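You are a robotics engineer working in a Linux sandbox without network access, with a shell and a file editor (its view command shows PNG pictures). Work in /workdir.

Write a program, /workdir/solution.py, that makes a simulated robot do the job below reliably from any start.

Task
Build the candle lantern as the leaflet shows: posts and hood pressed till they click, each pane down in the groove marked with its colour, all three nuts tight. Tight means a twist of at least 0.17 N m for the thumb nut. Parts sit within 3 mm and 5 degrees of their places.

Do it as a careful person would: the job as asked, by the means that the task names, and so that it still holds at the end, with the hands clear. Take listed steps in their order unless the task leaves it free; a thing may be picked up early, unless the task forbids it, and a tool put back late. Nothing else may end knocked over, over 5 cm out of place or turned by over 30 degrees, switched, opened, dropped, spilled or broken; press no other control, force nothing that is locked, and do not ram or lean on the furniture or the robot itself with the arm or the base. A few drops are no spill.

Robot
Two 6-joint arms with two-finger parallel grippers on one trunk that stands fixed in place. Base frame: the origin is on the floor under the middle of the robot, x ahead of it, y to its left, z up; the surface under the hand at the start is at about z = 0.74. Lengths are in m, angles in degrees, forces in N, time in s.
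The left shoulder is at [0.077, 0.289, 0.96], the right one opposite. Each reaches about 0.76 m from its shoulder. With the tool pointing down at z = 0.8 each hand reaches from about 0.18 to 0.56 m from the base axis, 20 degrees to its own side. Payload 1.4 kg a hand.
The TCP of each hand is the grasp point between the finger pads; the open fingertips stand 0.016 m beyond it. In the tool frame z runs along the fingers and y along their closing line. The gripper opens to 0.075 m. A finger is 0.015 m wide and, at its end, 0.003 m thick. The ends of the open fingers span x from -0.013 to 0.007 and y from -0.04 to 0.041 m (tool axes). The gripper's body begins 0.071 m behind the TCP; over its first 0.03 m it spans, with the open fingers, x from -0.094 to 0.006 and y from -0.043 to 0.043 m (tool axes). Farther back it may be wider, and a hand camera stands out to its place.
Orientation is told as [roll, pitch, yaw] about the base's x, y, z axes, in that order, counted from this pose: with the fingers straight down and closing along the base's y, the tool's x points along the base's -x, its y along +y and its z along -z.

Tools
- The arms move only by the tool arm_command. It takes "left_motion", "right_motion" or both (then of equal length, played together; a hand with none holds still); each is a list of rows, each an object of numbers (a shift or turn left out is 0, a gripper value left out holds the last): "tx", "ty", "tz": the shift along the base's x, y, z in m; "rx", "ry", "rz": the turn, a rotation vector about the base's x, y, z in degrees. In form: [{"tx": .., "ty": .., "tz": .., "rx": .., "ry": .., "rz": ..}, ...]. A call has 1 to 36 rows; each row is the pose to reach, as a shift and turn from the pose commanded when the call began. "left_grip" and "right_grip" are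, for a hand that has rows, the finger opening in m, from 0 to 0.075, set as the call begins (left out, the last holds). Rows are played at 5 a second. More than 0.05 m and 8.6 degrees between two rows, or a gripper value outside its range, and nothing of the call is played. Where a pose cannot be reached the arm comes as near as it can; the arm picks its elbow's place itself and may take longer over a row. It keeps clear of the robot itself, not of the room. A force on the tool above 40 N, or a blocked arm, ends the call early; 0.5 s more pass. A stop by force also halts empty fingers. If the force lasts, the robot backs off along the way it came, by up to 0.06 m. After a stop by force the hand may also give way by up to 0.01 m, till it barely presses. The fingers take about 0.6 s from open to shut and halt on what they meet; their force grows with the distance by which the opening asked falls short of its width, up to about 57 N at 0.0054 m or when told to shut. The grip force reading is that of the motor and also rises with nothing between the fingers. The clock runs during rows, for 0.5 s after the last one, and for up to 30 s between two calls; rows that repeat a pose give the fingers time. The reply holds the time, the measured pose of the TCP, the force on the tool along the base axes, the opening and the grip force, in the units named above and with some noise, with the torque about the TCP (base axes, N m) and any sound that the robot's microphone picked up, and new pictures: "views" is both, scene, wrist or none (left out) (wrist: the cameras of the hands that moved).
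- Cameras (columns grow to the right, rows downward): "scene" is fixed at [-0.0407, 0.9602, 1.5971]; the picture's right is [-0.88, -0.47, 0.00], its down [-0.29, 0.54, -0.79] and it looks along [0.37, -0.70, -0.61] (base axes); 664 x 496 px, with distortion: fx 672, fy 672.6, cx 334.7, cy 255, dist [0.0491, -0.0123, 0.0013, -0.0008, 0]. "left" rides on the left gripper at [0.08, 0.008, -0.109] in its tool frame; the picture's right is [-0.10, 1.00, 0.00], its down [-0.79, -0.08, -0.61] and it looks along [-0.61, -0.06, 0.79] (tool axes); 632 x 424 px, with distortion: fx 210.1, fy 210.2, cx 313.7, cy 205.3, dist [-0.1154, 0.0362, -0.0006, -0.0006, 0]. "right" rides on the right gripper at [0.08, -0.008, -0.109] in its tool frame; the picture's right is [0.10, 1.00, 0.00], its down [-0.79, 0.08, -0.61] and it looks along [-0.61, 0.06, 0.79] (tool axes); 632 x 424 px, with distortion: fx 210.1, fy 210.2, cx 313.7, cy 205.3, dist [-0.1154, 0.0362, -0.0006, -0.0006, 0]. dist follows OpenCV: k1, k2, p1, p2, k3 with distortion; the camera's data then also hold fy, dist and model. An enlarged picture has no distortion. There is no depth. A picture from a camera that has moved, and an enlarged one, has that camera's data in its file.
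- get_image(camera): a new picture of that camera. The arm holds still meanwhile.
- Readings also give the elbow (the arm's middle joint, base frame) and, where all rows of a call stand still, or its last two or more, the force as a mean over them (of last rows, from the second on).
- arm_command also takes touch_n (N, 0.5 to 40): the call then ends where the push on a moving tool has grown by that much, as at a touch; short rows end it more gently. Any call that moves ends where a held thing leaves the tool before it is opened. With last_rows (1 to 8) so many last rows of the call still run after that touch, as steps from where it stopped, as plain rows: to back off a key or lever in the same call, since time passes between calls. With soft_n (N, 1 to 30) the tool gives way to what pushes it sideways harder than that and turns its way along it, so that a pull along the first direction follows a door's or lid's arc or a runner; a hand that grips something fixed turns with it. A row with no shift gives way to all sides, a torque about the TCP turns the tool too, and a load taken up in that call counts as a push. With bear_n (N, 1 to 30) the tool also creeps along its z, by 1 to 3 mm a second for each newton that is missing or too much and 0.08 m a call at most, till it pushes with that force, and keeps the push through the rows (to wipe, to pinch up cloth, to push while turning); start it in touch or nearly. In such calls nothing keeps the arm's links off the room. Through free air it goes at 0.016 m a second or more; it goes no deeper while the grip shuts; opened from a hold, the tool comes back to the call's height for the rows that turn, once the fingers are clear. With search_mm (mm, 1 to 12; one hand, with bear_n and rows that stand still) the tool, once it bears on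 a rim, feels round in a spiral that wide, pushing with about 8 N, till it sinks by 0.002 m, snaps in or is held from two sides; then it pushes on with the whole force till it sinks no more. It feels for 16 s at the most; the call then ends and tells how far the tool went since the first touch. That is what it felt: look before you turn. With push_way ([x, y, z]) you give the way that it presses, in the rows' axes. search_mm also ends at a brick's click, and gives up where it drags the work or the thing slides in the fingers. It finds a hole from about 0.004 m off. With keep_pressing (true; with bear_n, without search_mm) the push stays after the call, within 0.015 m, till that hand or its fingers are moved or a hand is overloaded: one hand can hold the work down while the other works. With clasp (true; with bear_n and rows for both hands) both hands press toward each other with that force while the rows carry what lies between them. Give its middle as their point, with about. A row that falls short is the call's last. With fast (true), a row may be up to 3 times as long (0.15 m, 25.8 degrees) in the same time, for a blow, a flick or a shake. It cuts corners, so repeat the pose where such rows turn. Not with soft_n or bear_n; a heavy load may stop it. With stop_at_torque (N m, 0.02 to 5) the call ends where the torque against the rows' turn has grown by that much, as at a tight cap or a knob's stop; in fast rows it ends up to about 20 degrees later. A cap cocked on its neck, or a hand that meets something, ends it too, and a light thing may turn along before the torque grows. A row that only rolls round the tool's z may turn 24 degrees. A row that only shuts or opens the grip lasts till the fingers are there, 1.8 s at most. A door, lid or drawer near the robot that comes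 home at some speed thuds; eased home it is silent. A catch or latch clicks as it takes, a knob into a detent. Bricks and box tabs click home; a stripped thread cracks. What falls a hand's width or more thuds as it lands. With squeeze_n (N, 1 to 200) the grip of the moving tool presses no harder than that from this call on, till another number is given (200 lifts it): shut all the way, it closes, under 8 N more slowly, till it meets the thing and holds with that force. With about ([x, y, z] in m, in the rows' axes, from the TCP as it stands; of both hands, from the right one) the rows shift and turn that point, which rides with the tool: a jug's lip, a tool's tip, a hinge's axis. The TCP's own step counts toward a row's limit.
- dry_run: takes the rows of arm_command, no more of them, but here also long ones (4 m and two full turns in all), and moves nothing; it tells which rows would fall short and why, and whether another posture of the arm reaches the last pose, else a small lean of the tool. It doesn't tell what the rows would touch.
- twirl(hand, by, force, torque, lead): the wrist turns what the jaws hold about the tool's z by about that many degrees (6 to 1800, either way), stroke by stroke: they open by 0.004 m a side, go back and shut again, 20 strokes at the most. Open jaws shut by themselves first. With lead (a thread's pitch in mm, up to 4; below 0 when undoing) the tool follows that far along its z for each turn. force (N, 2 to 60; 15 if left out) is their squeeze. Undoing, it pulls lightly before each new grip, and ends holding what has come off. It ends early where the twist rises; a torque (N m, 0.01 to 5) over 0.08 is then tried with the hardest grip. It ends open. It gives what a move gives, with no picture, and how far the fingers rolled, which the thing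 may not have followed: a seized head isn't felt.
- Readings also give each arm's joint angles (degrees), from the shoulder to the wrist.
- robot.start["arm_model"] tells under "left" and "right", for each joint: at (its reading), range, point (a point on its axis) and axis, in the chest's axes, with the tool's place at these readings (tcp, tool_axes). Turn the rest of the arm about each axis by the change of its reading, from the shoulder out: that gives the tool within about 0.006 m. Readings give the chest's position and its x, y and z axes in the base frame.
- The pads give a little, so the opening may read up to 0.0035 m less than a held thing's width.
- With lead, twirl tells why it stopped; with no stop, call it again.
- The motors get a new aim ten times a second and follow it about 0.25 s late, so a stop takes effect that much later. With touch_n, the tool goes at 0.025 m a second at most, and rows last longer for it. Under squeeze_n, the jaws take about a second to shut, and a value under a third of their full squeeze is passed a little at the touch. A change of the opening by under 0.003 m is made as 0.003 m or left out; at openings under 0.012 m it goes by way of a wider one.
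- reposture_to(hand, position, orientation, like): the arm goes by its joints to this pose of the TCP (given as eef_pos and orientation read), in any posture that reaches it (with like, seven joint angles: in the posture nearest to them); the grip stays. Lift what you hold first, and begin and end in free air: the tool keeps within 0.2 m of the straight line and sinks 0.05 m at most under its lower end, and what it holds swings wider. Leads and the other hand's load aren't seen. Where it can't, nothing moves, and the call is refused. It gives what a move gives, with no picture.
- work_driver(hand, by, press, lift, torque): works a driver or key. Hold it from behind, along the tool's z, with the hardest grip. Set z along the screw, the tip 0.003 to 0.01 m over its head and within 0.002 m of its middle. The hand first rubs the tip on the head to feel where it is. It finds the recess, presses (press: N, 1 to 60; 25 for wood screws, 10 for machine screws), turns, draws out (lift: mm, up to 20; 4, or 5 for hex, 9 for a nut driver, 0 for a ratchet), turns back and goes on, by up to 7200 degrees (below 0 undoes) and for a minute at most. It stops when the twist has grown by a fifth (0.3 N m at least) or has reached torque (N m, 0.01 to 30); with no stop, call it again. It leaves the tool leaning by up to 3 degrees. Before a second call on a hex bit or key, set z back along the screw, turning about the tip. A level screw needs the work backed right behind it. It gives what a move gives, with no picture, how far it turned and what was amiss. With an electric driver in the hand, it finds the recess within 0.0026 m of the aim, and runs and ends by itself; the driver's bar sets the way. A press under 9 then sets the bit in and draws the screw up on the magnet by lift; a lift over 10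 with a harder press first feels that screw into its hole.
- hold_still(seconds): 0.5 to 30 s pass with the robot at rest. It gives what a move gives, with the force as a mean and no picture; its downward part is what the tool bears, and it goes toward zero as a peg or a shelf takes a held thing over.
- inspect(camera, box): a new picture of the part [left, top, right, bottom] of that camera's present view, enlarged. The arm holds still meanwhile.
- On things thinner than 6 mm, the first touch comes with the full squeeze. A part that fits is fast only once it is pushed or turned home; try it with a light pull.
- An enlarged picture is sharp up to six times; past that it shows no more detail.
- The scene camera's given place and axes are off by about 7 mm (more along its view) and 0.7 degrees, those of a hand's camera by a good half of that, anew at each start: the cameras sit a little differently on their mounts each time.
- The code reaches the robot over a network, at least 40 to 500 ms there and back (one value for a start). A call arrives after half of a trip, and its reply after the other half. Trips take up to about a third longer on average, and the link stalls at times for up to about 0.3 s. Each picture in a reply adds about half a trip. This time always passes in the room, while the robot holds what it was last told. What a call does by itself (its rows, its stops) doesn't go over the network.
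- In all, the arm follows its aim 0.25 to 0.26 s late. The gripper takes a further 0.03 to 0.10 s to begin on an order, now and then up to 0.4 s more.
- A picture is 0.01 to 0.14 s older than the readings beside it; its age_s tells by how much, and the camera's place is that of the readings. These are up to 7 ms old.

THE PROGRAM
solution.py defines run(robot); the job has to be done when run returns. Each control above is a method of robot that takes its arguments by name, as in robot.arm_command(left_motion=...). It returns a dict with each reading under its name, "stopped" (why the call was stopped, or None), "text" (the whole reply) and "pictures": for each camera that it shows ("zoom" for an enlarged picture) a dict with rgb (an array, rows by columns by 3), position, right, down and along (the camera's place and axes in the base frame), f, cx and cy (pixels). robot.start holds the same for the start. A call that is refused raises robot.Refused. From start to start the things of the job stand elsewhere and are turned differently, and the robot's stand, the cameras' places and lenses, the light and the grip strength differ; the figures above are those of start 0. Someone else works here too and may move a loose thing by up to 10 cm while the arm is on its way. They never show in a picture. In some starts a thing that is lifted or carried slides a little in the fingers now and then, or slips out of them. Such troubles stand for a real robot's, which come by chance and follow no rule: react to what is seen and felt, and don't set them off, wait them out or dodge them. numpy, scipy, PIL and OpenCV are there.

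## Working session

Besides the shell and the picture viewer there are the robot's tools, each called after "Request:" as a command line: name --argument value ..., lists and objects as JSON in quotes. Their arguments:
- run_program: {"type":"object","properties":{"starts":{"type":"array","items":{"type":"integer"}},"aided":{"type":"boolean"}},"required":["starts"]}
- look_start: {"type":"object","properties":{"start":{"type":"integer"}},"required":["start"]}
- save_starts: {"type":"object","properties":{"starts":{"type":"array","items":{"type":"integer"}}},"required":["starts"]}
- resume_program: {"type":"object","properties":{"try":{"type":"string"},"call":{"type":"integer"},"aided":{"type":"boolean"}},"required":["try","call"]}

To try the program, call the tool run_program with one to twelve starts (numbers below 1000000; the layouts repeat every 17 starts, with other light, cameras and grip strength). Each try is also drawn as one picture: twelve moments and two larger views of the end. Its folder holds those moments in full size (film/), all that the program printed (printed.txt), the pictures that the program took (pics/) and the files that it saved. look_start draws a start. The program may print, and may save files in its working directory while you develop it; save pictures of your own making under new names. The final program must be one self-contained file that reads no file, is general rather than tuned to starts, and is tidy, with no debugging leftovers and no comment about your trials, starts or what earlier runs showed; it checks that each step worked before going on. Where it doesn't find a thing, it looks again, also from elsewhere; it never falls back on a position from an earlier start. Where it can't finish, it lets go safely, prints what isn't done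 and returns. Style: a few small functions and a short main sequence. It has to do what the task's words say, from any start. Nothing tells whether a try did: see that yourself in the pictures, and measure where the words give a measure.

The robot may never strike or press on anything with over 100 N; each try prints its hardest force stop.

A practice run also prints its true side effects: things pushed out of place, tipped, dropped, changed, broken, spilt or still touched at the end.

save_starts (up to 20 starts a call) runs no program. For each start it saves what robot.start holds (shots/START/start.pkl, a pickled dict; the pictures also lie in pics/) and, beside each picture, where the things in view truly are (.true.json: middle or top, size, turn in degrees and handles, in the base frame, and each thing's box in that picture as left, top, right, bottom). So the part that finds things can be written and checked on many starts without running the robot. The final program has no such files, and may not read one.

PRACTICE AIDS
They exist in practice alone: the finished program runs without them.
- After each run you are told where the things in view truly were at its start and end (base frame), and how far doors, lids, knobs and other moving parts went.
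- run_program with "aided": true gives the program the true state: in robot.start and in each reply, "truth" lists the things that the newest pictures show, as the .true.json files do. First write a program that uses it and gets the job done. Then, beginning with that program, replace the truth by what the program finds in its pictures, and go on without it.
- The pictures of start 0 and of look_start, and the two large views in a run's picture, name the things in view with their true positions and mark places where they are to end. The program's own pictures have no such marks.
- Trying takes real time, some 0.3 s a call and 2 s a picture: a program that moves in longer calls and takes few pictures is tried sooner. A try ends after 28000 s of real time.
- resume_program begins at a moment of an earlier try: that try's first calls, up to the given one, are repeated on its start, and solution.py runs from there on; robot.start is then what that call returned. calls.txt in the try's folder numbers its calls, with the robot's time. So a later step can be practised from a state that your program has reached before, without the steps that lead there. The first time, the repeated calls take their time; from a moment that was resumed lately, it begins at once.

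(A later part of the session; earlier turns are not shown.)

```bash
cd /workdir && cat src/w_main.py src/y_dev.py src/z_exp.py; cat dev/replay.py dev/ed.py dev/world.py dev/fv.py
```

```text
# ---------------------------------------------------------------- after a mishap

def free_hands(cell):
    """Open a hand that holds nothing, and draw both hands up."""
    for arm in cell.arms:
        for thing in arm.children[:]:
            if thing.done or not arm.grips(thing.kind):
                thing.put(thing.place)
                arm.expect_weight(0)
        if arm.shut and not arm.children:
            arm.grip(arm.opening + 0.012)
        if not parked(arm):
            rise_by(arm, 0.04 + sum(sum(thing.kind.mouths[:1]) for thing in arm.children))


def recover(cell, thing):
    """Find out where the lantern is, and the thing that was being worked with."""
    lantern, (rack, local) = cell.lantern, thing.home
    if thing.parent in cell.arms:
        see_held(cell, thing, 4)
    if not lantern.parent:
        find_again(cell, lantern)
    if thing.parent not in cell.arms and thing is not lantern and not thing.done:
        nooks = [(lantern, lantern.place @ seat) for seat in open_seats(cell, thing.kind)]
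        if norm((thing.place - lantern.place)[:2, 3]) < 0.085:
            nooks.append((lantern, thing.place))
        if rack:
            find_again(cell, rack)
            nooks.append((rack, rack.place @ local))
        find_again(cell, thing, nooks)


def persist(step, cell, *arguments):
    """Do a step; after a mishap get the hands clear, take stock and try again."""
    for attempt in range(5):
        try:
            if attempt:
                free_hands(cell)
            if attempt and arguments:
                recover(cell, arguments[0])
            return step(cell, *arguments)
        except Trouble as trouble:
            print('Mishap:', trouble)
            mishap(cell, *arguments[:1])  #DEV
    raise Trouble('too many mishaps')


def withdraw(cell):
    """Put down what the hands hold, and take them out of the way."""
    with contextlib.suppress(Trouble):
        free_hands(cell)
    for arm in cell.arms:
        for thing in arm.children[:]:
            with contextlib.suppress(Trouble):
                move_aside(cell, thing)
    for arm in cell.arms:
        with contextlib.suppress(Trouble):
            park(cell, arm)


# ---------------------------------------------------------------- the job

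def move_aside(cell, thing, kept_free=np.zeros((0, 3))):
    """Put a loose thing down at a free spot in easy reach."""
    ways = [plan(cell, thing, spot, 0.02) for spot in itertools.islice(free_spots(cell, thing, kept_free), 3)]
    way = min(ways, key=lambda way: way.cost, default=Plan(np.inf))
    say('ASIDE', thing.kind.name, [round(w.cost, 2) for w in ways], way.tilt, way.arm and way.end[:2, 3])  #DEV
    take(cell, thing, way)
    set_down(cell, thing, way.end)


def carry_base(cell, base, goal):
    way = plan(cell, base, goal, 0.025)
    say('BASE WAY', way.cost, way.tilt, way.arm and way.arm.name, goal[:2, 3])  #DEV
    take(cell, base, way)
    set_down(cell, base, way.end)
    for view in close_views(cell, base):
        found = cell.fit(base, [view], joined(blur_of(view, base.place), doubt(0.006, 0.0005, 0.1, 5)))
        if found.quality > SURE:
            return base.put(upright(found.place))
    raise Trouble('the base is not where it was put')


def set_up_base(cell):
    """Clear the place where both hands can work on the lantern, and put the base there."""
    goal = station(cell)
    for thing in cell.things:
        if thing.kind in LOOSE and clearance(thing.skin, footprint(goal)).min() < 0.02:
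            persist(move_aside, cell, thing, footprint(goal))
    persist(carry_base, cell, cell.lantern, goal)
    persist(read_marks, cell, cell.lantern)
    persist(read_panes, cell, *cell.all(PANE_RACK))


def open_seats(cell, kind):
    """The seats that still lack their part, the farthest from the left arm first."""
    taken = [child.local[:3, 3] for child in cell.lantern.children if child.kind is kind and child.done]
    seats = [seat for seat in SEATS.get(kind, ()) if all(norm(seat[:3, 3] - place) > 0.01 for place in taken)]
    return sorted(seats, key=lambda seat: -norm((cell.lantern.place @ seat - cell.arms[0].shoulder)[:3, 3]))


def part_for(cell, kind, seat):
    """The nearest loose part that suits a seat."""
    parts = [thing for thing in cell.all(kind) if not thing.done]
    if kind is PANE:
        parts = [pane for pane in parts if pane.orange == cell.marks[round(heading(seat[:3, 3])) % 360]]
    return min(parts, key=lambda thing: norm((thing.place - cell.lantern.place @ seat)[:3, 3]))


def plan_to(cell, thing, seat):
    return plan(cell, thing, cell.lantern.place @ seat, thing.kind.mouths[0] + HOVER)


def pass_over(cell, pane, seat):
    """Stand a pane in a slot from which the other hand can take it to its own."""
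    place, parent, options = pane.place, pane.parent, []
    for slot in open_seats(cell, PANE):
        first = plan_to(cell, pane, slot)
        pane.put(cell.lantern.place @ slot)
        options.append((first.cost + plan_to(cell, pane, seat).cost, first))
        pane.put(place, parent)
    insert(cell, pane, min(options, key=lambda option: option[0])[1])


def bring(cell, thing, seat):
    """Bring a part to its seat; by way of another place, if one grip does not serve."""
    way = plan_to(cell, thing, seat)
    say('PLAN', thing.kind.name, way.cost, way.tilt)  #DEV
    if way.tilt > {HOOD: 26, CUP: 42, CANDLE: 42, NUT: 42, PANE: 42}.get(thing.kind, 50):
        if thing.kind is PANE:
            pass_over(cell, thing, seat)
        elif not thing.home[0]:
            move_aside(cell, thing)
        way = plan_to(cell, thing, seat)
    say('WAY', thing.kind.name, way.cost, way.arm and way.arm.name, way.tilt)  #DEV
    insert(cell, thing, way)


def install(cell, thing, seat):
    on_rod = thing.kind is NUT and thing.parent is cell.lantern and norm((thing.local - seat)[:2, 3]) < 0.005
    if not (thing.done or on_rod):
        bring(cell, thing, seat)
    if thing.kind is NUT:
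        screw_down(cell, thing, raised(seat, -THREAD))
    thing.done = True


def run(robot):
    cell = Cell(robot)
    try:
        persist(survey, cell)
        set_up_base(cell)
        for kind in SEATS:
            for seat in open_seats(cell, kind):
                persist(install, cell, part_for(cell, kind, seat), seat)
    except Trouble as trouble:
        undone = [kind.name for kind in SEATS if sum(thing.done for thing in cell.all(kind)) < len(SEATS[kind])]
        print(f'The lantern is unfinished ({trouble}). Not done:', ', '.join(undone))
    withdraw(cell)


# ---- development harness (not in the final program)
import pickle, time, os, sys, traceback
np.set_printoptions(precision=4, suppress=True, linewidth=200)
cv2.setNumThreads(1)
class Dev: log=None; n=0; pics=0; fits=0; t=0; out='.'; stop=()
def say(*a):
    if Dev.log is None: Dev.log=open(Dev.out+'/log.txt','w',buffering=1)
    print(f'[c{Dev.n} {Dev.t:.0f}s cpu{time.process_time():.0f}]',*a,file=Dev.log)
class Tap:
    def __init__(s,robot):
        s.robot,s.start,s.Refused=robot,robot.start,robot.Refused;s.f=open('tape.pkl','wb');s.dump(('start',{},robot.start))
    def dump(s,x):
        name,k,r=x;r=dict(r);r['pictures']={c:{**p,'rgb':cv2.imencode('.png',p['rgb'],[cv2.IMWRITE_PNG_COMPRESSION,1])[1]} for c,p in r.get('pictures',{}).items()}
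        pickle.dump((name,k,r),s.f);s.f.flush()
    def __getattr__(s,name):
        if name.startswith('__'): raise AttributeError(name)
        def call(**k):
            Dev.n+=1;r=getattr(s.robot,name)(**k);s.dump((name,k,r));Dev.t=r.get('time_s',Dev.t)
            extra=[l for l in r.get('text','').split('\n') if not l.startswith(('left_','right_','chest','time_s')) and l.strip() and 'allow a turn' not in l]
            if name!='inspect' and extra: say('   TEXT',extra)
            return r
        return call
def overlay(view,shape,place,hiders,guess=None):
    im=(np.sqrt(view.light)**.8*255).astype('u1')
    for T,c in ((guess,(80,80,255)),(place,None)):
        if T is None: continue
        o=Outline(view,shape,T,hiders)
        if len(o.points):
            for u,w in zip(o.drawn(T)[0],o.measure(T,1)[2]): cv2.circle(im,tuple(np.round(u*16).astype(int).tolist()),10,c or ((0,255,0) if w>.3 else (255,0,0)),-1,cv2.LINE_AA,4)
    return im if view.camera.name=='scene' else im[::-1,::-1]
_fit=fit
def fit(views,shape,guess,spread,hiders=()):
    f=_fit(views,shape,guess,spread,hiders);Dev.fits+=1;fr=sys._getframe(1)
    thing=fr.f_locals.get('thing');who=fr.f_code.co_name
    while who in('fit','<listcomp>','<genexpr>'): fr=fr.f_back;who=fr.f_code.co_name;thing=thing or fr.f_locals.get('thing')
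    d=guess[:3,:3]@gap(guess,f.place).reshape(2,3).T
    say(f'  fit#{Dev.fits} {who} {thing.kind.name if thing else ""} {"+".join(v.camera.name for v in views)} q={f.quality:.2f} at',f.place[:3,3].round(4),'d',(d[:,0]*1e3).round(1),(d[:,1]/DEGREE).round(1))
    os.makedirs(Dev.out+'/fits',exist_ok=True)
    cv2.imwrite(f'{Dev.out}/fits/{Dev.fits:03d}.jpg',np.hstack([cv2.resize(overlay(v,shape,f.place,hiders),(632,421)) for v in views])[...,::-1],[cv2.IMWRITE_JPEG_QUALITY,88])
    return f
def dump_cell(cell,name):
    keep=[(c,c.robot,c.lens) for c in (cell.scene,*cell.arms)];kinds=[(t,t.kind) for t in cell.things]
    for c,_,l in keep: c.robot=None;c.lens={**l,'rgb':l['rgb'][...,:0]}
    class P(pickle.Pickler):
        def persistent_id(s,o):
            if isinstance(o,Kind): return ('kind',o.name)
            if isinstance(o,type) and o.__name__ in('Cell','Arm','Camera','Thing','Sighting'): return ('class',o.__name__)
    P(open(f'{Dev.out}/{name}.cell','wb')).dump(cell)
    for c,r,l in keep: c.robot=r;c.lens=l
def load_cell(path,robot=None):
    class U(pickle.Unpickler):
        def persistent_load(s,p): return globals()[p[1]] if p[0]=='class' else next(k for k in globals().values() if isinstance(k,Kind) and k.name==p[1])
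    cell=U(open(path,'rb')).load()
    for c in (cell.scene,*cell.arms): c.robot=robot
    return cell
def checkpoint(cell,name):
    dump_cell(cell,f'ck{Dev.n:04d}');say('CHECKPOINT',Dev.n,name)
    if name in Dev.stop: raise SystemExit
def begin(robot):
    "cell from scratch, or from the checkpoint that tmp/resume.txt names"
    if robot.start['time_s']==0: return None
    run,n=open('/workdir/tmp/resume.txt').read().split();Dev.n=int(n)
    cell=load_cell(f'/workdir/runs/{run}/ck{Dev.n:04d}.cell',robot)
    for a in cell.arms: a.read(robot.start)
    return cell
def dump_any(obj,cell,path):
    keep=[(c,c.robot,c.lens) for c in (cell.scene,*cell.arms)]
    for c,_,l in keep: c.robot=None;c.lens={**l,'rgb':l['rgb'][...,:0]}
    class P(pickle.Pickler):
        def persistent_id(s,o):
            if isinstance(o,Kind): return ('kind',o.name)
            if isinstance(o,type) and o.__name__ in('Cell','Arm','Camera','Thing','Sighting','View','Solid','Shape','Fit'): return ('class',o.__name__)
    P(open(path,'wb')).dump(obj)
    for c,r,l in keep: c.robot=r;c.lens=l
def load_any(path):
    class U(pickle.Unpickler):
        def persistent_load(s,p): return globals()[p[1]] if p[0]=='class' else next(k for k in globals().values() if isinstance(k,Kind) and k.name==p[1])
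    return U(open(path,'rb')).load()
def mishap(cell,thing=None):
    say('MISHAP',thing and (thing.kind.name,getattr(thing.parent,'name',None),thing.place[:3,3].round(3)),repr(sys.exc_info()[1]),[f.name for f in traceback.extract_tb(sys.exc_info()[2])],[(a.name,a.opening) for a in cell.arms])
    dump_cell(cell,f'mh{Dev.n:04d}')
    if thing: cv2.imwrite(f'{Dev.out}/mh{Dev.n:04d}.jpg',np.sqrt(cell.scene.look(standing(thing.place[:3,3])[:3,3]+.06*UP,.17).light)[...,::-1]*255)
def run(robot):
    robot=Tap(robot);Dev.stop=open('/workdir/tmp/stop.txt').read().split()
    cell=None;fails=0
    try:
        cell=begin(robot)
        if not cell:
            cell=Cell(robot);persist(survey,cell);cell.ready=False
            for t in cell.things:
                if not t.parent: say(t.kind.name,t.place[:3,3],round(heading(t.place[:3,0]),1))
            checkpoint(cell,'survey')
        if not cell.ready:
            set_up_base(cell);cell.ready=True;checkpoint(cell,'base')
        for kind in SEATS:
            for seat in open_seats(cell, kind):
                thing=part_for(cell, kind, seat)
                try: persist(install, cell, thing, seat)
                except Trouble:
                    say('GAVE UP',kind.name);print('GAVE UP',kind.name);withdraw(cell);thing.done=True;fails+=1
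                    if fails>2 or any(a.children for a in cell.arms): raise
                checkpoint(cell,kind.name)
        withdraw(cell);say('FINISHED',fails)
        cv2.imwrite('end.jpg',np.sqrt(cell.scene.look(cell.lantern.skin,.03).light)[...,::-1]*255)
    except SystemExit: pass
    except Exception:
        say(traceback.format_exc());cell and dump_cell(cell,'crash');print(traceback.format_exc()[-200:])
"""replay(run): run that run's own solution against its tape; hooks may be set on the namespace"""
import pickle,cv2,os,sys,numpy as np
class Replay:
    class Refused(Exception): pass
    def __init__(s,d):
        s.f=open(f'/workdir/runs/{d}/tape.pkl','rb');s.start=s.next()[2]
    def next(s):
        n,k,r=pickle.load(s.f)
        for p in r.get('pictures',{}).values(): p['rgb']=cv2.imdecode(p['rgb'],1)
        return n,k,r
    def __getattr__(s,name):
        if name.startswith('__'): raise AttributeError(name)
        def call(**k):
            n,kk,r=s.next();assert n==name,(n,name);return r
        return call
def replay(d,hook=None):
    os.makedirs('/workdir/tmp/rp',exist_ok=True);os.chdir('/workdir/tmp/rp')
    import types;m=types.ModuleType('sol');sys.modules['sol']=m
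    exec(compile(open(f'/workdir/runs/{d}/solution.py').read(),'sol','exec'),m.__dict__)
    m.Tap.dump=lambda s,x:None
    if hook: hook(m)
    m.run(Replay(d));return m
class Stop(BaseException): pass
def module(d):
    os.makedirs('/workdir/tmp/rp',exist_ok=True);os.chdir('/workdir/tmp/rp')
    import types;m=types.ModuleType('sol');sys.modules['sol']=m
    exec(compile(open(f'/workdir/runs/{d}/solution.py' if d else '/workdir/dev/lib.py').read(),'sol','exec'),m.__dict__)
    m.Tap.dump=lambda s,x:None
    return m
def at(d,name,m=None):
    "module and cell at a checkpoint ('ck0434' or 'mh0448'), with the tape going on from there"
    m=m or module(d);r=Replay(d);n=int(name[2:])
    for _ in range(n): pickle.load(r.f)
    m.Dev.n=n
    return m,m.load_cell(f'/workdir/runs/{d}/{name}.cell',m.Tap(r))
def calls(d,a=0,b=10**9):
    f=open(f'/workdir/runs/{d}/tape.pkl','rb');n=0
    try:
        while n<=b:
            x=pickle.load(f)
            if n>=a: yield (n,*x)
            n+=1
    except EOFError: pass
def zoom(r):
    p=dict(r['pictures']['zoom']);p['rgb']=cv2.imdecode(p['rgb'],1);return p
def sub(path,a,b,n=1):
    path='/workdir/src/'+path;s=open(path).read()
    assert a in s,(path,a)
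    open(path,'w').write(s.replace(a,b,n))
def cut(path,a,b,new):
    "replace from marker a up to (not including) marker b"
    path='/workdir/src/'+path;s=open(path).read();i=s.index(a);j=s.index(b,i+1) if b else len(s)
    open(path,'w').write(s[:i]+new+s[j:])
from lib import *
import lib,json
class R:
    def __init__(s,k): s.start=pickle.load(open(f'/workdir/shots/{k}/start.pkl','rb'))
    def reposture_to(s,**k): return s.start
    def inspect(s,camera,box):
        p=s.start['pictures'][camera];K=np.array([[p['f'],0,p['cx']],[0,p['f'],p['cy']],[0,0,1]])
        return dict(pictures=dict(zoom={**p,'rgb':cv2.undistort(p['rgb'],K,np.array(p['dist']))}))
Dev.out='/workdir/tmp'
def world(k):
    cell=Cell(R(k));T={}
    for c in ('scene','left','right'):
        for t in json.load(open(f'/workdir/shots/{k}/pics/000_{c}.true.json'))['things']: T[t['name'],tuple(t['centre'])]=t
    g=lambda n:[t for (m,_),t in T.items() if n in m]
    for n,kind,off in (('lantern base',BASE,0),('copper roof',ROOF,0),('slotted frame',FRAME,0),('candle cup',CUP,0),('lantern candle',CANDLE,0),('thumb nut',NUT,0)):
        for t in g(n): cell.things.append(Thing(kind,standing(t['centre'],t['yaw']+off)))
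    P=np.array([t['centre'] for t in g('pane')]);assert len(P)==6
    cell.things+=new_thing(PANE_RACK,standing(P.mean(0),g('pane')[0]['yaw']+90)).family()
    S=np.array([t['centre'] for t in g('sleeve')]);yaw=g('sleeve')[0]['yaw']+90;assert len(S)==3
    cell.things+=new_thing(POST_RACK,standing(S.mean(0),yaw)@pose((0,1.5*PITCH,0))).family()
    find_edge(cell,[cell.look(c,np.array([.4,0,.74]),1) for c in (cell.scene,*cell.arms)])
    return cell
if __name__=='__main__':
  for k in range(17):
    try: c=world(k)
    except AssertionError: print(k,'?');continue
    sk=lambda kind:apply(c.all(kind)[0].place,kind.shape.skin)
    a,b=sk(PANE_RACK),sk(POST_RACK)
    print(k,'edge %.3f'%c.edge,'gap y %.3f %.3f'%(b[:,1].max(),a[:,1].min()),'rack x',a[a[:,1].argmin(),0].round(2),b[b[:,1].argmax(),0].round(2),*[(n.name,c.all(n)[0].place[:2,3].round(2).tolist()) for n in (BASE,ROOF,FRAME,CUP,CANDLE) if c.all(n)])
import sys,cv2,vis
# fv.py rundir cols scale n1 n2 ...
d,cols,scale=sys.argv[1],int(sys.argv[2]),float(sys.argv[3]);ns=[n for a in sys.argv[4:] for n in (range(int(a.split('-')[0]),int(a.split('-')[-1])+1))]
vis.sheet([cv2.imread(f'/workdir/runs/{d}/fits/{n:03d}.jpg')[...,::-1] for n in ns],'a.png',cols,scale,ns)
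```

```bash
cd /workdir && for s in 0 1 2 4 6 7 8 9 10 11 12 13; do echo "== $s"; grep -E "MISHAP|GAVE UP|FINISHED|Traceback|Error" runs/019_start$s/log.txt | cut -c1-230; done
```

```text
== 0
[c58 125s cpu25] MISHAP None Trouble('the arm falls short') ['persist', 'survey', 'calibrate_arm', 'travel'] [('left', 0.0749), ('right', 0.0749)]
[c903 1707s cpu183] MISHAP ('nut', None, array([ 0.458, -0.241,  0.74 ])) Trouble('the nut is not where it was') ['persist', 'install', 'bring', 'insert', 'take', 'grasp'] [('left', 0.0374), ('right', 0.045)]
[c976 1799s cpu198] MISHAP ('nut', 'right', array([0.458, 0.089, 0.888])) Trouble('the nut does not go in') ['persist', 'install', 'bring', 'insert', 'enter'] [('left', 0.0749), ('right', 0.0237)]
[c983 1814s cpu201] MISHAP ('nut', 'right', array([ 0.237, -0.47 ,  0.982])) Trouble('no free way') ['persist', 'install', 'bring', 'insert', 'travel'] [('left', 0.0749), ('right', 0.0237)]
[c988 1821s cpu204] MISHAP ('nut', 'right', array([ 0.236, -0.47 ,  0.982])) Trouble('no free way') ['persist', 'install', 'bring', 'insert', 'travel'] [('left', 0.0749), ('right', 0.0237)]
[c993 1829s cpu207] MISHAP ('nut', 'right', array([ 0.236, -0.47 ,  0.981])) Trouble('no free way') ['persist', 'install', 'bring', 'insert', 'travel'] [('left', 0.0749), ('right', 0.0237)]
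[c994 1829s cpu207] GAVE UP nut
[c1152 2202s cpu222] FINISHED 1
== 1
[c414 849s cpu96] MISHAP ('frame', 'left', array([0.601, 0.276, 0.854])) Trouble('stopped in row 5 (left hand): the held thing left the tool; the commanded pose is now the measured one') ['persist', 'install', 'bring', 'insert', '
[c544 1072s cpu120] MISHAP ('pane', 'left', array([0.402, 0.208, 0.778])) Trouble('out of reach') ['persist', 'install', 'bring', 'insert', 'way'] [('left', 0.0019), ('right', 0.0147)]
[c906 1826s cpu183] MISHAP ('nut', None, array([ 0.459, -0.18 ,  0.74 ])) Trouble('the nut is not where it was') ['persist', 'install', 'bring', 'insert', 'take', 'grasp'] [('left', 0.075), ('right', 0.0454)]
[c963 1918s cpu195] MISHAP ('nut', 'right', array([0.455, 0.083, 0.888])) Trouble('the nut does not go in') ['persist', 'install', 'bring', 'insert', 'enter'] [('left', 0.075), ('right', 0.0235)]
[c970 1934s cpu199] MISHAP ('nut', 'right', array([ 0.253, -0.474,  0.984])) Trouble('no free way') ['persist', 'install', 'bring', 'insert', 'travel'] [('left', 0.075), ('right', 0.0235)]
[c975 1943s cpu202] MISHAP ('nut', 'right', array([ 0.254, -0.474,  0.982])) Trouble('no free way') ['persist', 'install', 'bring', 'insert', 'travel'] [('left', 0.075), ('right', 0.0235)]
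[c980 1953s cpu206] MISHAP ('nut', 'right', array([ 0.253, -0.473,  0.983])) Trouble('no free way') ['persist', 'install', 'bring', 'insert', 'travel'] [('left', 0.075), ('right', 0.0235)]
[c981 1953s cpu206] GAVE UP nut
[c1026 2034s cpu213] MISHAP ('nut', None, array([0.33 , 0.073, 0.887])) Trouble('the nut is not where it should be') ['persist', 'install', 'bring', 'insert', 'measure'] [('left', 0.075), ('right', 0.0374)]
[c1121 2180s cpu234] MISHAP ('nut', 'right', array([0.328, 0.077, 0.901])) Trouble('the nut does not go in') ['persist', 'install', 'bring', 'insert', 'enter'] [('left', 0.075), ('right', 0.0235)]
[c1128 2197s cpu237] MISHAP ('nut', 'right', array([ 0.258, -0.478,  0.981])) Trouble('no free way') ['persist', 'install', 'bring', 'insert', 'travel'] [('left', 0.075), ('right', 0.0235)]
[c1133 2206s cpu241] MISHAP ('nut', 'right', array([ 0.257, -0.478,  0.981])) Trouble('no free way') ['persist', 'install', 'bring', 'insert', 'travel'] [('left', 0.075), ('right', 0.0235)]
[c1138 2215s cpu244] MISHAP ('nut', 'right', array([ 0.257, -0.478,  0.981])) Trouble('no free way') ['persist', 'install', 'bring', 'insert', 'travel'] [('left', 0.075), ('right', 0.0235)]
[c1139 2215s cpu244] GAVE UP nut
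[c1183 2314s cpu249] FINISHED 2
== 2
[c448 792s cpu93] MISHAP ('frame', 'left', array([0.438, 0.053, 0.891])) Trouble('the lantern is not where it was') ['persist', 'install', 'bring', 'insert', 'measure'] [('left', 0.0246), ('right', 0.0749)]
[c479 868s cpu116] MISHAP ('frame', 'left', array([0.23 , 0.546, 0.989])) Trouble('the base is lost') ['persist', 'recover', 'find_again'] [('left', 0.0246), ('right', 0.0749)]
[c508 948s cpu138] MISHAP ('frame', 'left', array([0.229, 0.545, 0.99 ])) Trouble('the base is lost') ['persist', 'recover', 'find_again'] [('left', 0.0246), ('right', 0.0749)]
[c537 1028s cpu160] MISHAP ('frame', 'left', array([0.231, 0.543, 0.987])) Trouble('the base is lost') ['persist', 'recover', 'find_again'] [('left', 0.0246), ('right', 0.0749)]
[c566 1108s cpu183] MISHAP ('frame', 'left', array([0.229, 0.544, 0.988])) Trouble('the base is lost') ['persist', 'recover', 'find_again'] [('left', 0.0246), ('right', 0.0749)]
[c567 1108s cpu183] GAVE UP frame
[c569 1127s cpu183] Traceback (most recent call last):
== 4
[c952 1741s cpu184] MISHAP ('nut', None, array([0.708, 0.012, 0.739])) Trouble('out of reach') ['persist', 'install', 'bring', 'move_aside', 'take', 'grasp', 'way'] [('left', 0.045), ('right', 0.0374)]
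[c960 1760s cpu188] MISHAP ('nut', None, array([0.708, 0.012, 0.739])) Trouble('out of reach') ['persist', 'install', 'bring', 'move_aside', 'take', 'grasp', 'way'] [('left', 0.045), ('right', 0.0374)]
[c970 1784s cpu192] MISHAP ('nut', None, array([0.708, 0.013, 0.739])) Trouble('out of reach') ['persist', 'install', 'bring', 'move_aside', 'take', 'grasp', 'way'] [('left', 0.045), ('right', 0.0374)]
[c978 1803s cpu196] MISHAP ('nut', None, array([0.709, 0.012, 0.739])) Trouble('out of reach') ['persist', 'install', 'bring', 'move_aside', 'take', 'grasp', 'way'] [('left', 0.045), ('right', 0.0374)]
[c986 1822s cpu200] MISHAP ('nut', None, array([0.708, 0.013, 0.739])) Trouble('out of reach') ['persist', 'install', 'bring', 'move_aside', 'take', 'grasp', 'way'] [('left', 0.045), ('right', 0.0374)]
[c987 1822s cpu200] GAVE UP nut
[c1014 1874s cpu205] MISHAP ('nut', None, array([0.365, 0.073, 0.886])) Trouble('the nut is not where it should be') ['persist', 'install', 'bring', 'insert', 'measure'] [('left', 0.075), ('right', 0.0367)]
[c1028 1906s cpu210] MISHAP ('nut', None, array([0.36 , 0.068, 0.877])) Trouble('the nut is not where it was') ['persist', 'install', 'bring', 'insert', 'take', 'grasp'] [('left', 0.045), ('right', 0.0367)]
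[c1040 1929s cpu213] MISHAP ('nut', None, array([0.36 , 0.068, 0.877])) Trouble('the nut is not where it was') ['persist', 'install', 'bring', 'insert', 'take', 'grasp'] [('left', 0.045), ('right', 0.0367)]
[c1052 1952s cpu217] MISHAP ('nut', None, array([0.36 , 0.069, 0.875])) Trouble('the nut is not where it was') ['persist', 'install', 'bring', 'insert', 'take', 'grasp'] [('left', 0.045), ('right', 0.0367)]
[c1064 1975s cpu221] MISHAP ('nut', None, array([0.36 , 0.068, 0.877])) Trouble('the nut is not where it was') ['persist', 'install', 'bring', 'insert', 'take', 'grasp'] [('left', 0.045), ('right', 0.0367)]
[c1065 1975s cpu221] GAVE UP nut
[c1121 2080s cpu228] FINISHED 2
== 6
[c675 1141s cpu144] MISHAP ('nut', None, array([ 0.4 , -0.16,  0.74])) Trouble('the nut is not where it was') ['persist', 'install', 'bring', 'insert', 'take', 'grasp'] [('left', 0.075), ('right', 0.0439)]
[c1103 2111s cpu184] FINISHED 0
== 7
[c107 241s cpu52] MISHAP None Trouble('not found: candle') ['persist', 'survey', 'find_loose'] [('left', 0.0751), ('right', 0.0751)]
[c212 481s cpu99] MISHAP None Trouble('not found: candle') ['persist', 'survey', 'find_loose'] [('left', 0.0751), ('right', 0.0751)]
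[c317 719s cpu144] MISHAP None Trouble('not found: candle') ['persist', 'survey', 'find_loose'] [('left', 0.0751), ('right', 0.0751)]
[c422 956s cpu187] MISHAP None Trouble('not found: candle') ['persist', 'survey', 'find_loose'] [('left', 0.0751), ('right', 0.0751)]
[c527 1192s cpu229] MISHAP None Trouble('not found: candle') ['persist', 'survey', 'find_loose'] [('left', 0.0751), ('right', 0.0751)]
[c527 1192s cpu229] Traceback (most recent call last):
== 8
[c136 283s cpu48] MISHAP ('base', 'right', array([0.615, 0.037, 0.741])) Trouble('stopped in row 9 (right hand): the arm was blocked; the commanded pose is now the measured one') ['persist', 'carry_base', 'take', 'move', 'glide', 
[c142 290s cpu49] MISHAP ('base', 'right', array([0.388, 0.041, 0.741])) Trouble('stopped in row 13 (right hand): the arm was blocked; the commanded pose is now the measured one') ['persist', 'carry_base', 'set_down', 'travel', 'g
[c150 298s cpu50] MISHAP ('base', 'right', array([0.399, 0.053, 0.738])) Trouble('stopped in row 5 (right hand): the arm was blocked; the commanded pose is now the measured one') ['persist', 'carry_base', 'set_down', 'move', 'glid
[c158 306s cpu51] MISHAP ('base', 'right', array([0.401, 0.051, 0.739])) Trouble('stopped in row 5 (right hand): the arm was blocked; the commanded pose is now the measured one') ['persist', 'carry_base', 'set_down', 'move', 'glid
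[c185 351s cpu55] MISHAP ('cup', 'right', array([ 0.39 , -0.398,  0.771])) Trouble('stopped in row 6 (right hand): the held thing left the tool; the commanded pose is now the measured one') ['persist', 'install', 'bring', 'insert'
[c231 432s cpu63] MISHAP ('candle', None, array([0.672, 0.536, 0.74 ])) Trouble('the fingers missed the candle') ['persist', 'install', 'bring', 'move_aside', 'take', 'grasp'] [('left', 0.0), ('right', 0.0621)]
[c239 451s cpu66] MISHAP ('candle', None, array([0.663, 0.521, 0.74 ])) Trouble('the arm falls short') ['persist', 'install', 'bring', 'move_aside', 'take', 'grasp', 'go_alone', 'travel'] [('left', 0.0597), ('right', 0.0621)]
[c243 455s cpu66] MISHAP ('candle', None, array([0.663, 0.521, 0.74 ])) Trouble('the arm falls short') ['persist', 'recover', 'find_again', 'searching_views', 'view_from_above', 'go_alone', 'travel'] [('left', 0.0597), ('right', 0
[c709 1170s cpu145] MISHAP ('pane', 'left', array([0.485, 0.415, 0.778])) Trouble('out of reach') ['persist', 'install', 'bring', 'insert', 'way'] [('left', 0.002), ('right', 0.0748)]
[c717 1186s cpu148] MISHAP ('pane', 'left', array([0.269, 0.488, 0.862])) Trouble('no hand can bring the pane there') ['persist', 'install', 'bring', 'pass_over', 'insert', 'take'] [('left', 0.002), ('right', 0.0748)]
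[c724 1196s cpu152] MISHAP ('pane', 'left', array([0.283, 0.492, 0.864])) Trouble('no free way') ['persist', 'install', 'bring', 'pass_over', 'insert', 'travel'] [('left', 0.002), ('right', 0.0748)]
[c727 1200s cpu153] MISHAP ('pane', 'left', array([0.283, 0.492, 0.864])) Trouble('the pane has slipped') ['persist', 'recover', 'see_held'] [('left', 0.002), ('right', 0.0748)]
[c730 1202s cpu153] MISHAP ('pane', 'left', array([0.283, 0.492, 0.863])) Trouble('the pane has slipped') ['persist', 'recover', 'see_held'] [('left', 0.002), ('right', 0.0748)]
[c731 1202s cpu153] GAVE UP pane
[c1028 1840s cpu185] MISHAP ('nut', None, array([0.465, 0.097, 0.878])) Trouble('stopped in row 20 (left hand): the held thing left the tool; the commanded pose is now the measured one') ['persist', 'install', 'screw_down', 'turn'
[c1054 1905s cpu189] MISHAP ('nut', None, array([0.465, 0.098, 0.879])) Trouble('stopped in row 19 (left hand): the held thing left the tool; the commanded pose is now the measured one') ['persist', 'install', 'screw_down', 'turn'
[c1070 1934s cpu193] MISHAP ('nut', None, array([0.466, 0.099, 0.879])) Trouble('stopped in row 22 (left hand): the held thing left the tool; the commanded pose is now the measured one') ['persist', 'install', 'screw_down', 'turn'
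[c1086 1964s cpu197] MISHAP ('nut', None, array([0.466, 0.098, 0.879])) Trouble('stopped in row 17 (left hand): the held thing left the tool; the commanded pose is now the measured one') ['persist', 'install', 'screw_down', 'turn'
[c1102 1993s cpu201] MISHAP ('nut', None, array([0.466, 0.099, 0.879])) Trouble('stopped in row 21 (left hand): the held thing left the tool; the commanded pose is now the measured one') ['persist', 'install', 'screw_down', 'turn'
[c1103 1993s cpu201] GAVE UP nut
[c1113 2011s cpu201] MISHAP ('nut', None, array([0.378, 0.458, 0.738])) Trouble('the fingers missed the nut') ['persist', 'install', 'bring', 'insert', 'take', 'grasp'] [('left', 0.0), ('right', 0.0745)]
[c1277 2373s cpu218] FINISHED 2
== 9
[c208 412s cpu60] MISHAP ('candle', 'left', array([0.631, 0.443, 0.741])) Trouble('out of reach') ['persist', 'install', 'bring', 'insert', 'take', 'move', 'way'] [('left', 0.0386), ('right', 0.0631)]
[c214 424s cpu62] MISHAP ('candle', 'left', array([0.237, 0.47 , 0.952])) Trouble('no free way') ['persist', 'install', 'bring', 'insert', 'travel'] [('left', 0.0386), ('right', 0.0631)]
[c219 430s cpu65] MISHAP ('candle', 'left', array([0.237, 0.469, 0.952])) Trouble('no free way') ['persist', 'install', 'bring', 'insert', 'travel'] [('left', 0.0386), ('right', 0.0631)]
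[c224 437s cpu67] MISHAP ('candle', 'left', array([0.236, 0.469, 0.952])) Trouble('no free way') ['persist', 'install', 'bring', 'insert', 'travel'] [('left', 0.0386), ('right', 0.0631)]
[c229 443s cpu69] MISHAP ('candle', 'left', array([0.236, 0.469, 0.952])) Trouble('no free way') ['persist', 'install', 'bring', 'insert', 'travel'] [('left', 0.0386), ('right', 0.0631)]
[c230 443s cpu69] GAVE UP candle
[c233 454s cpu71] Traceback (most recent call last):
== 10
[c46 109s cpu22] Traceback (most recent call last):
ValueError: max() iterable argument is empty
== 11
[c1209 2288s cpu214] FINISHED 0
== 12
[c140 286s cpu51] MISHAP ('base', 'left', array([0.434, 0.022, 0.796])) Trouble('stopped in row 8 (left hand): the held thing left the tool; the commanded pose is now the measured one') ['persist', 'carry_base', 'set_down', 'trave
[c245 403s cpu71] MISHAP ('cup', 'right', array([0.396, 0.043, 0.755])) Trouble('the cup does not go in') ['persist', 'install', 'bring', 'insert', 'enter'] [('left', 0.0751), ('right', 0.0492)]
[c254 422s cpu75] MISHAP ('cup', 'right', array([ 0.251, -0.482,  0.979])) Trouble('no free way') ['persist', 'install', 'bring', 'insert', 'travel'] [('left', 0.0751), ('right', 0.0492)]
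[c259 429s cpu77] MISHAP ('cup', 'right', array([ 0.251, -0.482,  0.979])) Trouble('no free way') ['persist', 'install', 'bring', 'insert', 'travel'] [('left', 0.0751), ('right', 0.0492)]
[c266 438s cpu80] MISHAP ('cup', 'right', array([ 0.25 , -0.482,  0.979])) Trouble('no free way') ['persist', 'install', 'bring', 'insert', 'travel'] [('left', 0.0751), ('right', 0.0492)]
[c271 445s cpu82] MISHAP ('cup', 'right', array([ 0.25 , -0.482,  0.979])) Trouble('no free way') ['persist', 'install', 'bring', 'insert', 'travel'] [('left', 0.0751), ('right', 0.0492)]
[c272 445s cpu82] GAVE UP cup
[c1001 1592s cpu202] MISHAP ('nut', None, array([0.584, 0.213, 0.74 ])) Trouble('the nut is not where it was') ['persist', 'install', 'bring', 'insert', 'take', 'grasp'] [('left', 0.0448), ('right', 0.0747)]
[c1311 2249s cpu232] FINISHED 1
== 13
[c193 433s cpu56] MISHAP ('candle', None, array([0.635, 0.511, 0.74 ])) Trouble('the candle is not where it was') ['persist', 'install', 'bring', 'insert', 'take', 'grasp'] [('left', 0.0595), ('right', 0.0621)]
[c434 872s cpu93] MISHAP ('post', 'right', array([0.416, 0.147, 0.748])) Trouble('stopped in row 7 (right hand): the arm was blocked; the commanded pose is now the measured one') ['persist', 'install', 'bring', 'insert', 'push_hom
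[c465 959s cpu120] MISHAP ('post', 'right', array([ 0.545, -0.114,  0.896])) Trouble('the base is lost') ['persist', 'recover', 'find_again'] [('left', 0.0749), ('right', 0.0115)]
[c495 1054s cpu144] MISHAP ('post', 'right', array([ 0.578, -0.1  ,  0.936])) Trouble('the base is lost') ['persist', 'recover', 'find_again'] [('left', 0.0749), ('right', 0.0115)]
[c498 1069s cpu144] MISHAP ('post', 'right', array([ 0.579, -0.1  ,  1.   ])) Trouble('the post has slipped') ['persist', 'recover', 'see_held'] [('left', 0.0749), ('right', 0.0115)]
[c501 1073s cpu144] MISHAP ('post', 'right', array([ 0.555, -0.11 ,  1.051])) Trouble('the post has slipped') ['persist', 'recover', 'see_held'] [('left', 0.0749), ('right', 0.0115)]
[c502 1073s cpu144] GAVE UP post
[c525 1124s cpu147] MISHAP ('frame', 'left', array([0.428, 0.075, 0.898])) Trouble('the lantern is not where it was') ['persist', 'install', 'bring', 'insert', 'measure'] [('left', 0.0246), ('right', 0.0746)]
[c556 1211s cpu175] MISHAP ('frame', 'left', array([0.275, 0.415, 0.981])) Trouble('the base is lost') ['persist', 'recover', 'find_again'] [('left', 0.0246), ('right', 0.0746)]
[c585 1304s cpu202] MISHAP ('frame', 'left', array([0.271, 0.417, 0.981])) Trouble('the base is lost') ['persist', 'recover', 'find_again'] [('left', 0.0246), ('right', 0.0746)]
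[c614 1395s cpu228] MISHAP ('frame', 'left', array([0.273, 0.416, 0.981])) Trouble('the base is lost') ['persist', 'recover', 'find_again'] [('left', 0.0246), ('right', 0.0746)]
[c643 1485s cpu253] MISHAP ('frame', 'left', array([0.273, 0.416, 0.981])) Trouble('the base is lost') ['persist', 'recover', 'find_again'] [('left', 0.0246), ('right', 0.0746)]
[c644 1485s cpu253] GAVE UP frame
[c666 1551s cpu256] MISHAP ('pane', 'left', array([0.388, 0.124, 0.874])) Trouble('the lantern is not where it was') ['persist', 'install', 'bring', 'pass_over', 'insert', 'measure'] [('left', 0.0019), ('right', 0.0746)]
[c697 1647s cpu281] MISHAP ('pane', 'left', array([0.233, 0.477, 0.873])) Trouble('the base is lost') ['persist', 'recover', 'find_again'] [('left', 0.0019), ('right', 0.0746)]
[c726 1742s cpu305] MISHAP ('pane', 'left', array([0.252, 0.484, 0.873])) Trouble('the base is lost') ['persist', 'recover', 'find_again'] [('left', 0.0019), ('right', 0.0746)]
[c755 1843s cpu329] MISHAP ('pane', 'left', array([0.253, 0.485, 0.868])) Trouble('the base is lost') ['persist', 'recover', 'find_again'] [('left', 0.0019), ('right', 0.0746)]
[c784 1941s cpu354] MISHAP ('pane', 'left', array([0.255, 0.485, 0.865])) Trouble('the base is lost') ['persist', 'recover', 'find_again'] [('left', 0.0019), ('right', 0.0746)]
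[c785 1941s cpu354] GAVE UP pane
[c796 1974s cpu355] Traceback (most recent call last):
```

```bash
cd /workdir && grep -n -E "^\[c(43[0-9]|44[0-8]) " runs/019_start2/log.txt | cut -c1-260; echo; grep -E "^\[c(12[5-9]|13[0-9]|14[0-9]|15[0-9]|16[0-9]) " runs/019_start8/log.txt | cut -c1-260
```

```text
697:[c430 752s cpu90]     pressed 15
698:[c431 754s cpu90]    TEXT ['heard: snap']
699:[c431 754s cpu90]     pressed 18
700:[c431 754s cpu90]     off [-5.5 -0.  -5.1] [0.1 1.2 0.2]
701:[c434 758s cpu90]     glide right miss [ 0.13 -0.04 -0.05  0.2  -0.11 -0.03] lead [-0.5 -1.  -1.   1.   0.5  0.4] mm [ 0.4  0.4 -0.6] w 0.00
702:[c434 758s cpu90] CHECKPOINT 434 post
703:[c434 758s cpu90] PLAN frame 2.9637438494361623 42
704:[c434 758s cpu90] WAY frame 2.9637438494361623 left 42
705:[c434 758s cpu91] travel right cost 0.06 rows 27 of 6
706:[c435 766s cpu91]     glide right miss [-0.41  0.64 -0.93  0.46  0.26  0.15] lead [-1. -1.  1.  1. -1.  1.] mm [-0.1  2.8 -1.2] w 0.00
707:[c435 766s cpu91] travel left cost 0.75 rows 19 of 6
708:[c436 771s cpu91]     glide left miss [ 0.09  0.04 -0.8   0.59  0.19 -0.12] lead [ 0.   1.   1.  -1.  -0.5  1. ] mm [-1.2 -1.9 -2.9] w 0.00
709:[c437 771s cpu92]   fit#252 grasp frame left q=0.66 at [0.7157 0.2699 0.7378] d [ 2.2  2.1 -2.2] [-0.1  0.2 -0. ]
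710:[c438 773s cpu92]     glide left miss [ 0.05 -0.09 -0.03 -0.21 -0.07  0.23] lead [ 0.8  1.   1.  -1.   0.5 -0.8] mm [-1.3 -1.  -1.2] w 0.00
711:[c439 774s cpu92]     glide left miss [ 0.07  0.32 -0.68  0.26 -0.15 -0.12] lead [ 1.   1.   1.  -1.  -0.3  1. ] mm [-1.5 -1.2 -0.2] w 0.00
712:[c440 776s cpu92]     glide left miss [ 0.04  0.21 -0.53  0.27  0.1  -0.03] lead [ 1.   1.  -1.   1.  -1.  -0.3] mm [-0.8 -1.6  0. ] w 0.00
713:[c441 777s cpu92]     glide left miss [ 0.   -0.16  0.17 -0.19  0.1  -0.03] lead [ 1.   1.  -1.   1.   0.2 -0.6] mm [-0.3 -1.  -0.4] w 0.00
714:[c442 778s cpu92] grasped frame 0.0246
715:[c444 781s cpu92]     glide left miss [0.01 0.13 0.2  0.53 0.01 0.08] lead [ 0.4 -1.  -1.   1.   0.2  0.5] mm [ 3.1 -0.7  3.1] w 0.47
716:[c444 781s cpu92] travel left cost 0.61 rows 25 of 7
717:[c445 787s cpu92]    TEXT ['heard: thud, thud, thud, thud']
718:[c445 787s cpu92]     glide left miss [ 0.06  0.11 -2.56  0.01 -0.43 -0.32] lead [-1.  1.  1. -1.  1.  1.] mm [ -8.8   9.6 -14.6] w 0.55
719:[c445 787s cpu93] travel right cost 0.00 rows 19 of 1
720:[c446 792s cpu93]     glide right miss [ 0.04 -0.07 -0.36  0.39  0.24  0.33] lead [ 1. -1.  1. -1.  1.  1.] mm [ 0.3 -1.2 -2.5] w 0.00
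721:[c448 792s cpu93]   fit#253 register base left q=0.03 at [0.4436 0.0441 0.7401] d [-0.  -2.1  0.1] [-0.1 -0.   0.8]
722:[c448 792s cpu93]   fit#254 register base right q=0.04 at [0.4377 0.047  0.7392] d [-5.9  0.8 -0.8] [-0.  -0.1 -3. ]
723:[c448 792s cpu93] MISHAP ('frame', 'left', array([0.438, 0.053, 0.891])) Trouble('the lantern is not where it was') ['persist', 'install', 'bring', 'insert', 'measure'] [('left', 0.0246), ('right', 0.0749)]

[c125 261s cpu48]     glide left miss [-0.07 -0.11 -0.29  0.37 -0.    0.03] lead [ 1.  -1.  -1.   1.  -0.3 -0.7] mm [-0.8  0.4 -1.7] w 0.00
[c125 261s cpu48] BASE WAY 1.5254549733231575 49 right [0.414 0.055]
[c125 261s cpu48] travel left cost 0.00 rows 15 of 1
[c126 266s cpu48]     glide left miss [ 0.43 -0.    0.3  -0.4  -0.52 -0.36] lead [ 1. -1. -1.  1. -1. -1.] mm [ 0.6 -1.5  1.2] w 0.00
[c126 266s cpu48] travel right cost 0.00 rows 25 of 1
[c127 272s cpu48]     glide right miss [-0.25  0.41 -0.39 -0.08  0.03  0.05] lead [ 1.  1. -1. -1.  1.  1.] mm [-2.6  1.5  2. ] w 0.00
[c128 272s cpu48]   fit#76 grasp base right q=0.68 at [0.6381 0.0505 0.7393] d [-0.6 -0.9 -0.7] [0.1 0.1 0. ]
[c129 274s cpu48]     glide right miss [-0.11  0.1   0.23  0.03  0.14  0.05] lead [-0.6  1.   1.  -1.   0.7  0.7] mm [-0.4  2.4  2.9] w 0.00
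[c130 275s cpu48]     glide right miss [-0.06  0.21 -0.34  0.59  0.09  0.04] lead [-1.  1.  1. -1.  1.  1.] mm [-0.3  1.9  1.9] w 0.00
[c131 276s cpu48]     glide right miss [ 0.06  0.27 -0.53  0.46 -0.29 -0.02] lead [-1.  1. -1.  1.  1.  1.] mm [-1.1  1.1  1. ] w 0.00
[c132 277s cpu48]     glide right miss [-0.01  0.14 -0.24  0.16  0.09 -0.02] lead [-0.2  1.  -1.   1.  -1.   0.8] mm [-0.6  0.6  0.8] w 0.00
[c133 278s cpu48] grasped base 0.0052
[c135 282s cpu48]    TEXT ['stops so far: 1', 'stopped in row 9 (right hand): the arm was blocked; the commanded pose is now the measured one']
[c136 283s cpu48]    TEXT ['stops so far: 1']
[c136 283s cpu48] MISHAP ('base', 'right', array([0.615, 0.037, 0.741])) Trouble('stopped in row 9 (right hand): the arm was blocked; the commanded pose is now the measured one') ['persist', 'carry_base', 'take', 'move', 'glide', 'play', 'command'] [('left', 0
[c138 285s cpu48]    TEXT ['stops so far: 1']
[c138 285s cpu48]     glide right miss [ 0.11  0.25 -1.49 -1.84 -0.27  0.02] lead [-0.2 -0.6 -1.   1.   1.  -0.6] mm [ -9.2  -6.8 -11.5] w 7.48
[c139 285s cpu49]   fit#77 see_held base right q=0.66 at [0.6042 0.0329 0.776 ] d [ 4.4  5.6 -0.3] [ 2.6 -1.9 -0.2]
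[c139 285s cpu49] BASE WAY 0.010321915332983251 0 right [0.414 0.055]
[c140 285s cpu49]   fit#78 see_held base right q=0.65 at [0.6042 0.033  0.776 ] d [-0.   0.1 -0. ] [ 0. -0. -0.]
[c140 285s cpu49] travel right cost 0.00 rows 11 of 1
[c141 289s cpu49]    TEXT ['stops so far: 2', 'stopped in row 13 (right hand): the arm was blocked; the commanded pose is now the measured one']
[c142 290s cpu49]    TEXT ['stops so far: 2']
[c142 290s cpu49] MISHAP ('base', 'right', array([0.388, 0.041, 0.741])) Trouble('stopped in row 13 (right hand): the arm was blocked; the commanded pose is now the measured one') ['persist', 'carry_base', 'set_down', 'travel', 'glide', 'play', 'command'] [('l
[c144 292s cpu49]    TEXT ['stops so far: 2']
[c144 292s cpu49]     glide right miss [ 0.11 -0.68 -0.19  0.12 -0.21 -0.3 ] lead [ 0.1 -1.  -1.   1.   1.  -0.3] mm [-0.1 -0.9 -6.2] w 7.89
[c145 292s cpu50]   fit#79 see_held base right q=0.65 at [0.3915 0.0443 0.7837] d [4.6 4.8 1.3] [ 2.6 -2.4 -0.8]
[c145 292s cpu50] BASE WAY 0.007078084706545413 0 right [0.414 0.055]
[c146 292s cpu50]   fit#80 see_held base right q=0.67 at [0.3917 0.0444 0.7837] d [ 0.1  0.1 -0.1] [ 0. -0.  0.]
[c146 292s cpu50] travel right cost 0.00 rows 4 of 1
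[c147 295s cpu50]    TEXT ['stops so far: 2']
[c147 295s cpu50]     glide right miss [-0.05  0.45  0.84  0.22  0.24 -0.31] lead [-0.2  1.   1.  -1.  -1.   1. ] mm [2.7 5.2 9.2] w 7.62
[c148 295s cpu50]   fit#81 see_held base right q=0.66 at [0.4181 0.0608 0.7746] d [-1.3 -2.  -0.4] [-0.2  0.4 -1.2]
[c149 298s cpu50]    TEXT ['stops so far: 3', 'stopped in row 5 (right hand): the arm was blocked; the commanded pose is now the measured one']
[c150 298s cpu50]    TEXT ['stops so far: 3']
[c150 298s cpu50] MISHAP ('base', 'right', array([0.399, 0.053, 0.738])) Trouble('stopped in row 5 (right hand): the arm was blocked; the commanded pose is now the measured one') ['persist', 'carry_base', 'set_down', 'move', 'glide', 'play', 'command'] [('left
[c152 300s cpu50]    TEXT ['stops so far: 3']
[c152 300s cpu50]     glide right miss [ 0.28 -0.26 -0.27  0.49  0.14 -0.32] lead [-1.  -1.  -1.   1.   1.  -0.4] mm [ 2.2 -1.1 -2.8] w 7.60
[c153 300s cpu51]   fit#82 see_held base right q=0.65 at [0.4049 0.0538 0.7849] d [2.8 3.1 0.8] [ 1.4 -1.3  0. ]
[c153 300s cpu51] BASE WAY 0.004492485874170803 0 right [0.414 0.055]
[c154 300s cpu51]   fit#83 see_held base right q=0.66 at [0.405  0.0539 0.785 ] d [ 0.1  0.1 -0. ] [ 0. -0.  0.]
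[c154 300s cpu51] travel right cost 0.00 rows 4 of 1
[c155 303s cpu51]    TEXT ['stops so far: 3']
[c155 303s cpu51]     glide right miss [ 0.14  0.37  0.62  0.05 -0.02  0.  ] lead [-1.  1.  1. -1. -1.  1.] mm [2.3 3.3 6.7] w 7.40
[c156 303s cpu51]   fit#84 see_held base right q=0.67 at [0.4169 0.0599 0.7718] d [-0.3 -0.4 -0.1] [-0.1  0.1 -0.2]
[c157 306s cpu51]    TEXT ['stops so far: 4', 'stopped in row 5 (right hand): the arm was blocked; the commanded pose is now the measured one']
[c158 306s cpu51]    TEXT ['stops so far: 4']
[c158 306s cpu51] MISHAP ('base', 'right', array([0.401, 0.051, 0.739])) Trouble('stopped in row 5 (right hand): the arm was blocked; the commanded pose is now the measured one') ['persist', 'carry_base', 'set_down', 'move', 'glide', 'play', 'command'] [('left
[c160 309s cpu51]    TEXT ['stops so far: 4']
[c160 309s cpu51]     glide right miss [ 0.08  0.04 -0.38 -0.01 -0.11 -0.19] lead [-0.7 -1.  -1.   1.   1.  -0.4] mm [-1.3 -1.2 -2.2] w 7.46
[c161 309s cpu52]   fit#85 see_held base right q=0.65 at [0.4028 0.0525 0.785 ] d [2.7 3.  0.7] [ 1.5 -1.3 -0.1]
[c161 309s cpu52] BASE WAY 0.0036205453562358717 0 right [0.414 0.055]
[c162 309s cpu52]   fit#86 see_held base right q=0.66 at [0.4031 0.0523 0.7849] d [ 0.1  0.1 -0.1] [ 0. -0. -0.]
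[c162 309s cpu52] travel right cost 0.00 rows 4 of 1
[c163 311s cpu52]    TEXT ['stops so far: 4']
[c163 311s cpu52]     glide right miss [ 0.27  0.37 -0.01  0.58 -0.17 -0.24] lead [-1.  1.  1. -1. -1.  1.] mm [2.8 1.2 3.9] w 7.30
[c164 311s cpu52]   fit#87 see_held base right q=0.67 at [0.4177 0.0577 0.769 ] d [-0.2 -0.3 -0.3] [-0.   0.  -0.3]
[c165 313s cpu52]    TEXT ['stops so far: 4']
[c165 313s cpu52]     glide right miss [ 0.05 -0.05  0.01 -0.03  0.09  0.06] lead [ 1.   1.   1.  -1.  -0.3 -0.3] mm [ 1.3 -0.9 -0.5] w 7.31
[c166 315s cpu52]    TEXT ['stops so far: 4']
[c166 315s cpu52]     glide right miss [-0.3   0.33  0.11 -1.11 -0.66  0.31] lead [ 1.   1.   1.  -1.  -0.3  1. ] mm [-6.   0.6  1.2] w 0.00
[c167 316s cpu52]    TEXT ['stops so far: 4']
[c168 317s cpu52]    TEXT ['stops so far: 4']
[c169 319s cpu52]    TEXT ['stops so far: 4']
[c169 319s cpu52]     glide right miss [-0.05 -0.08  0.02  0.08  0.12  0.04] lead [-0.6 -1.  -1.   1.   0.1  0.8] mm [-0.4  0.8 -0.6] w 0.00
[c169 319s cpu53] travel right cost 0.00 rows 22 of 1
```

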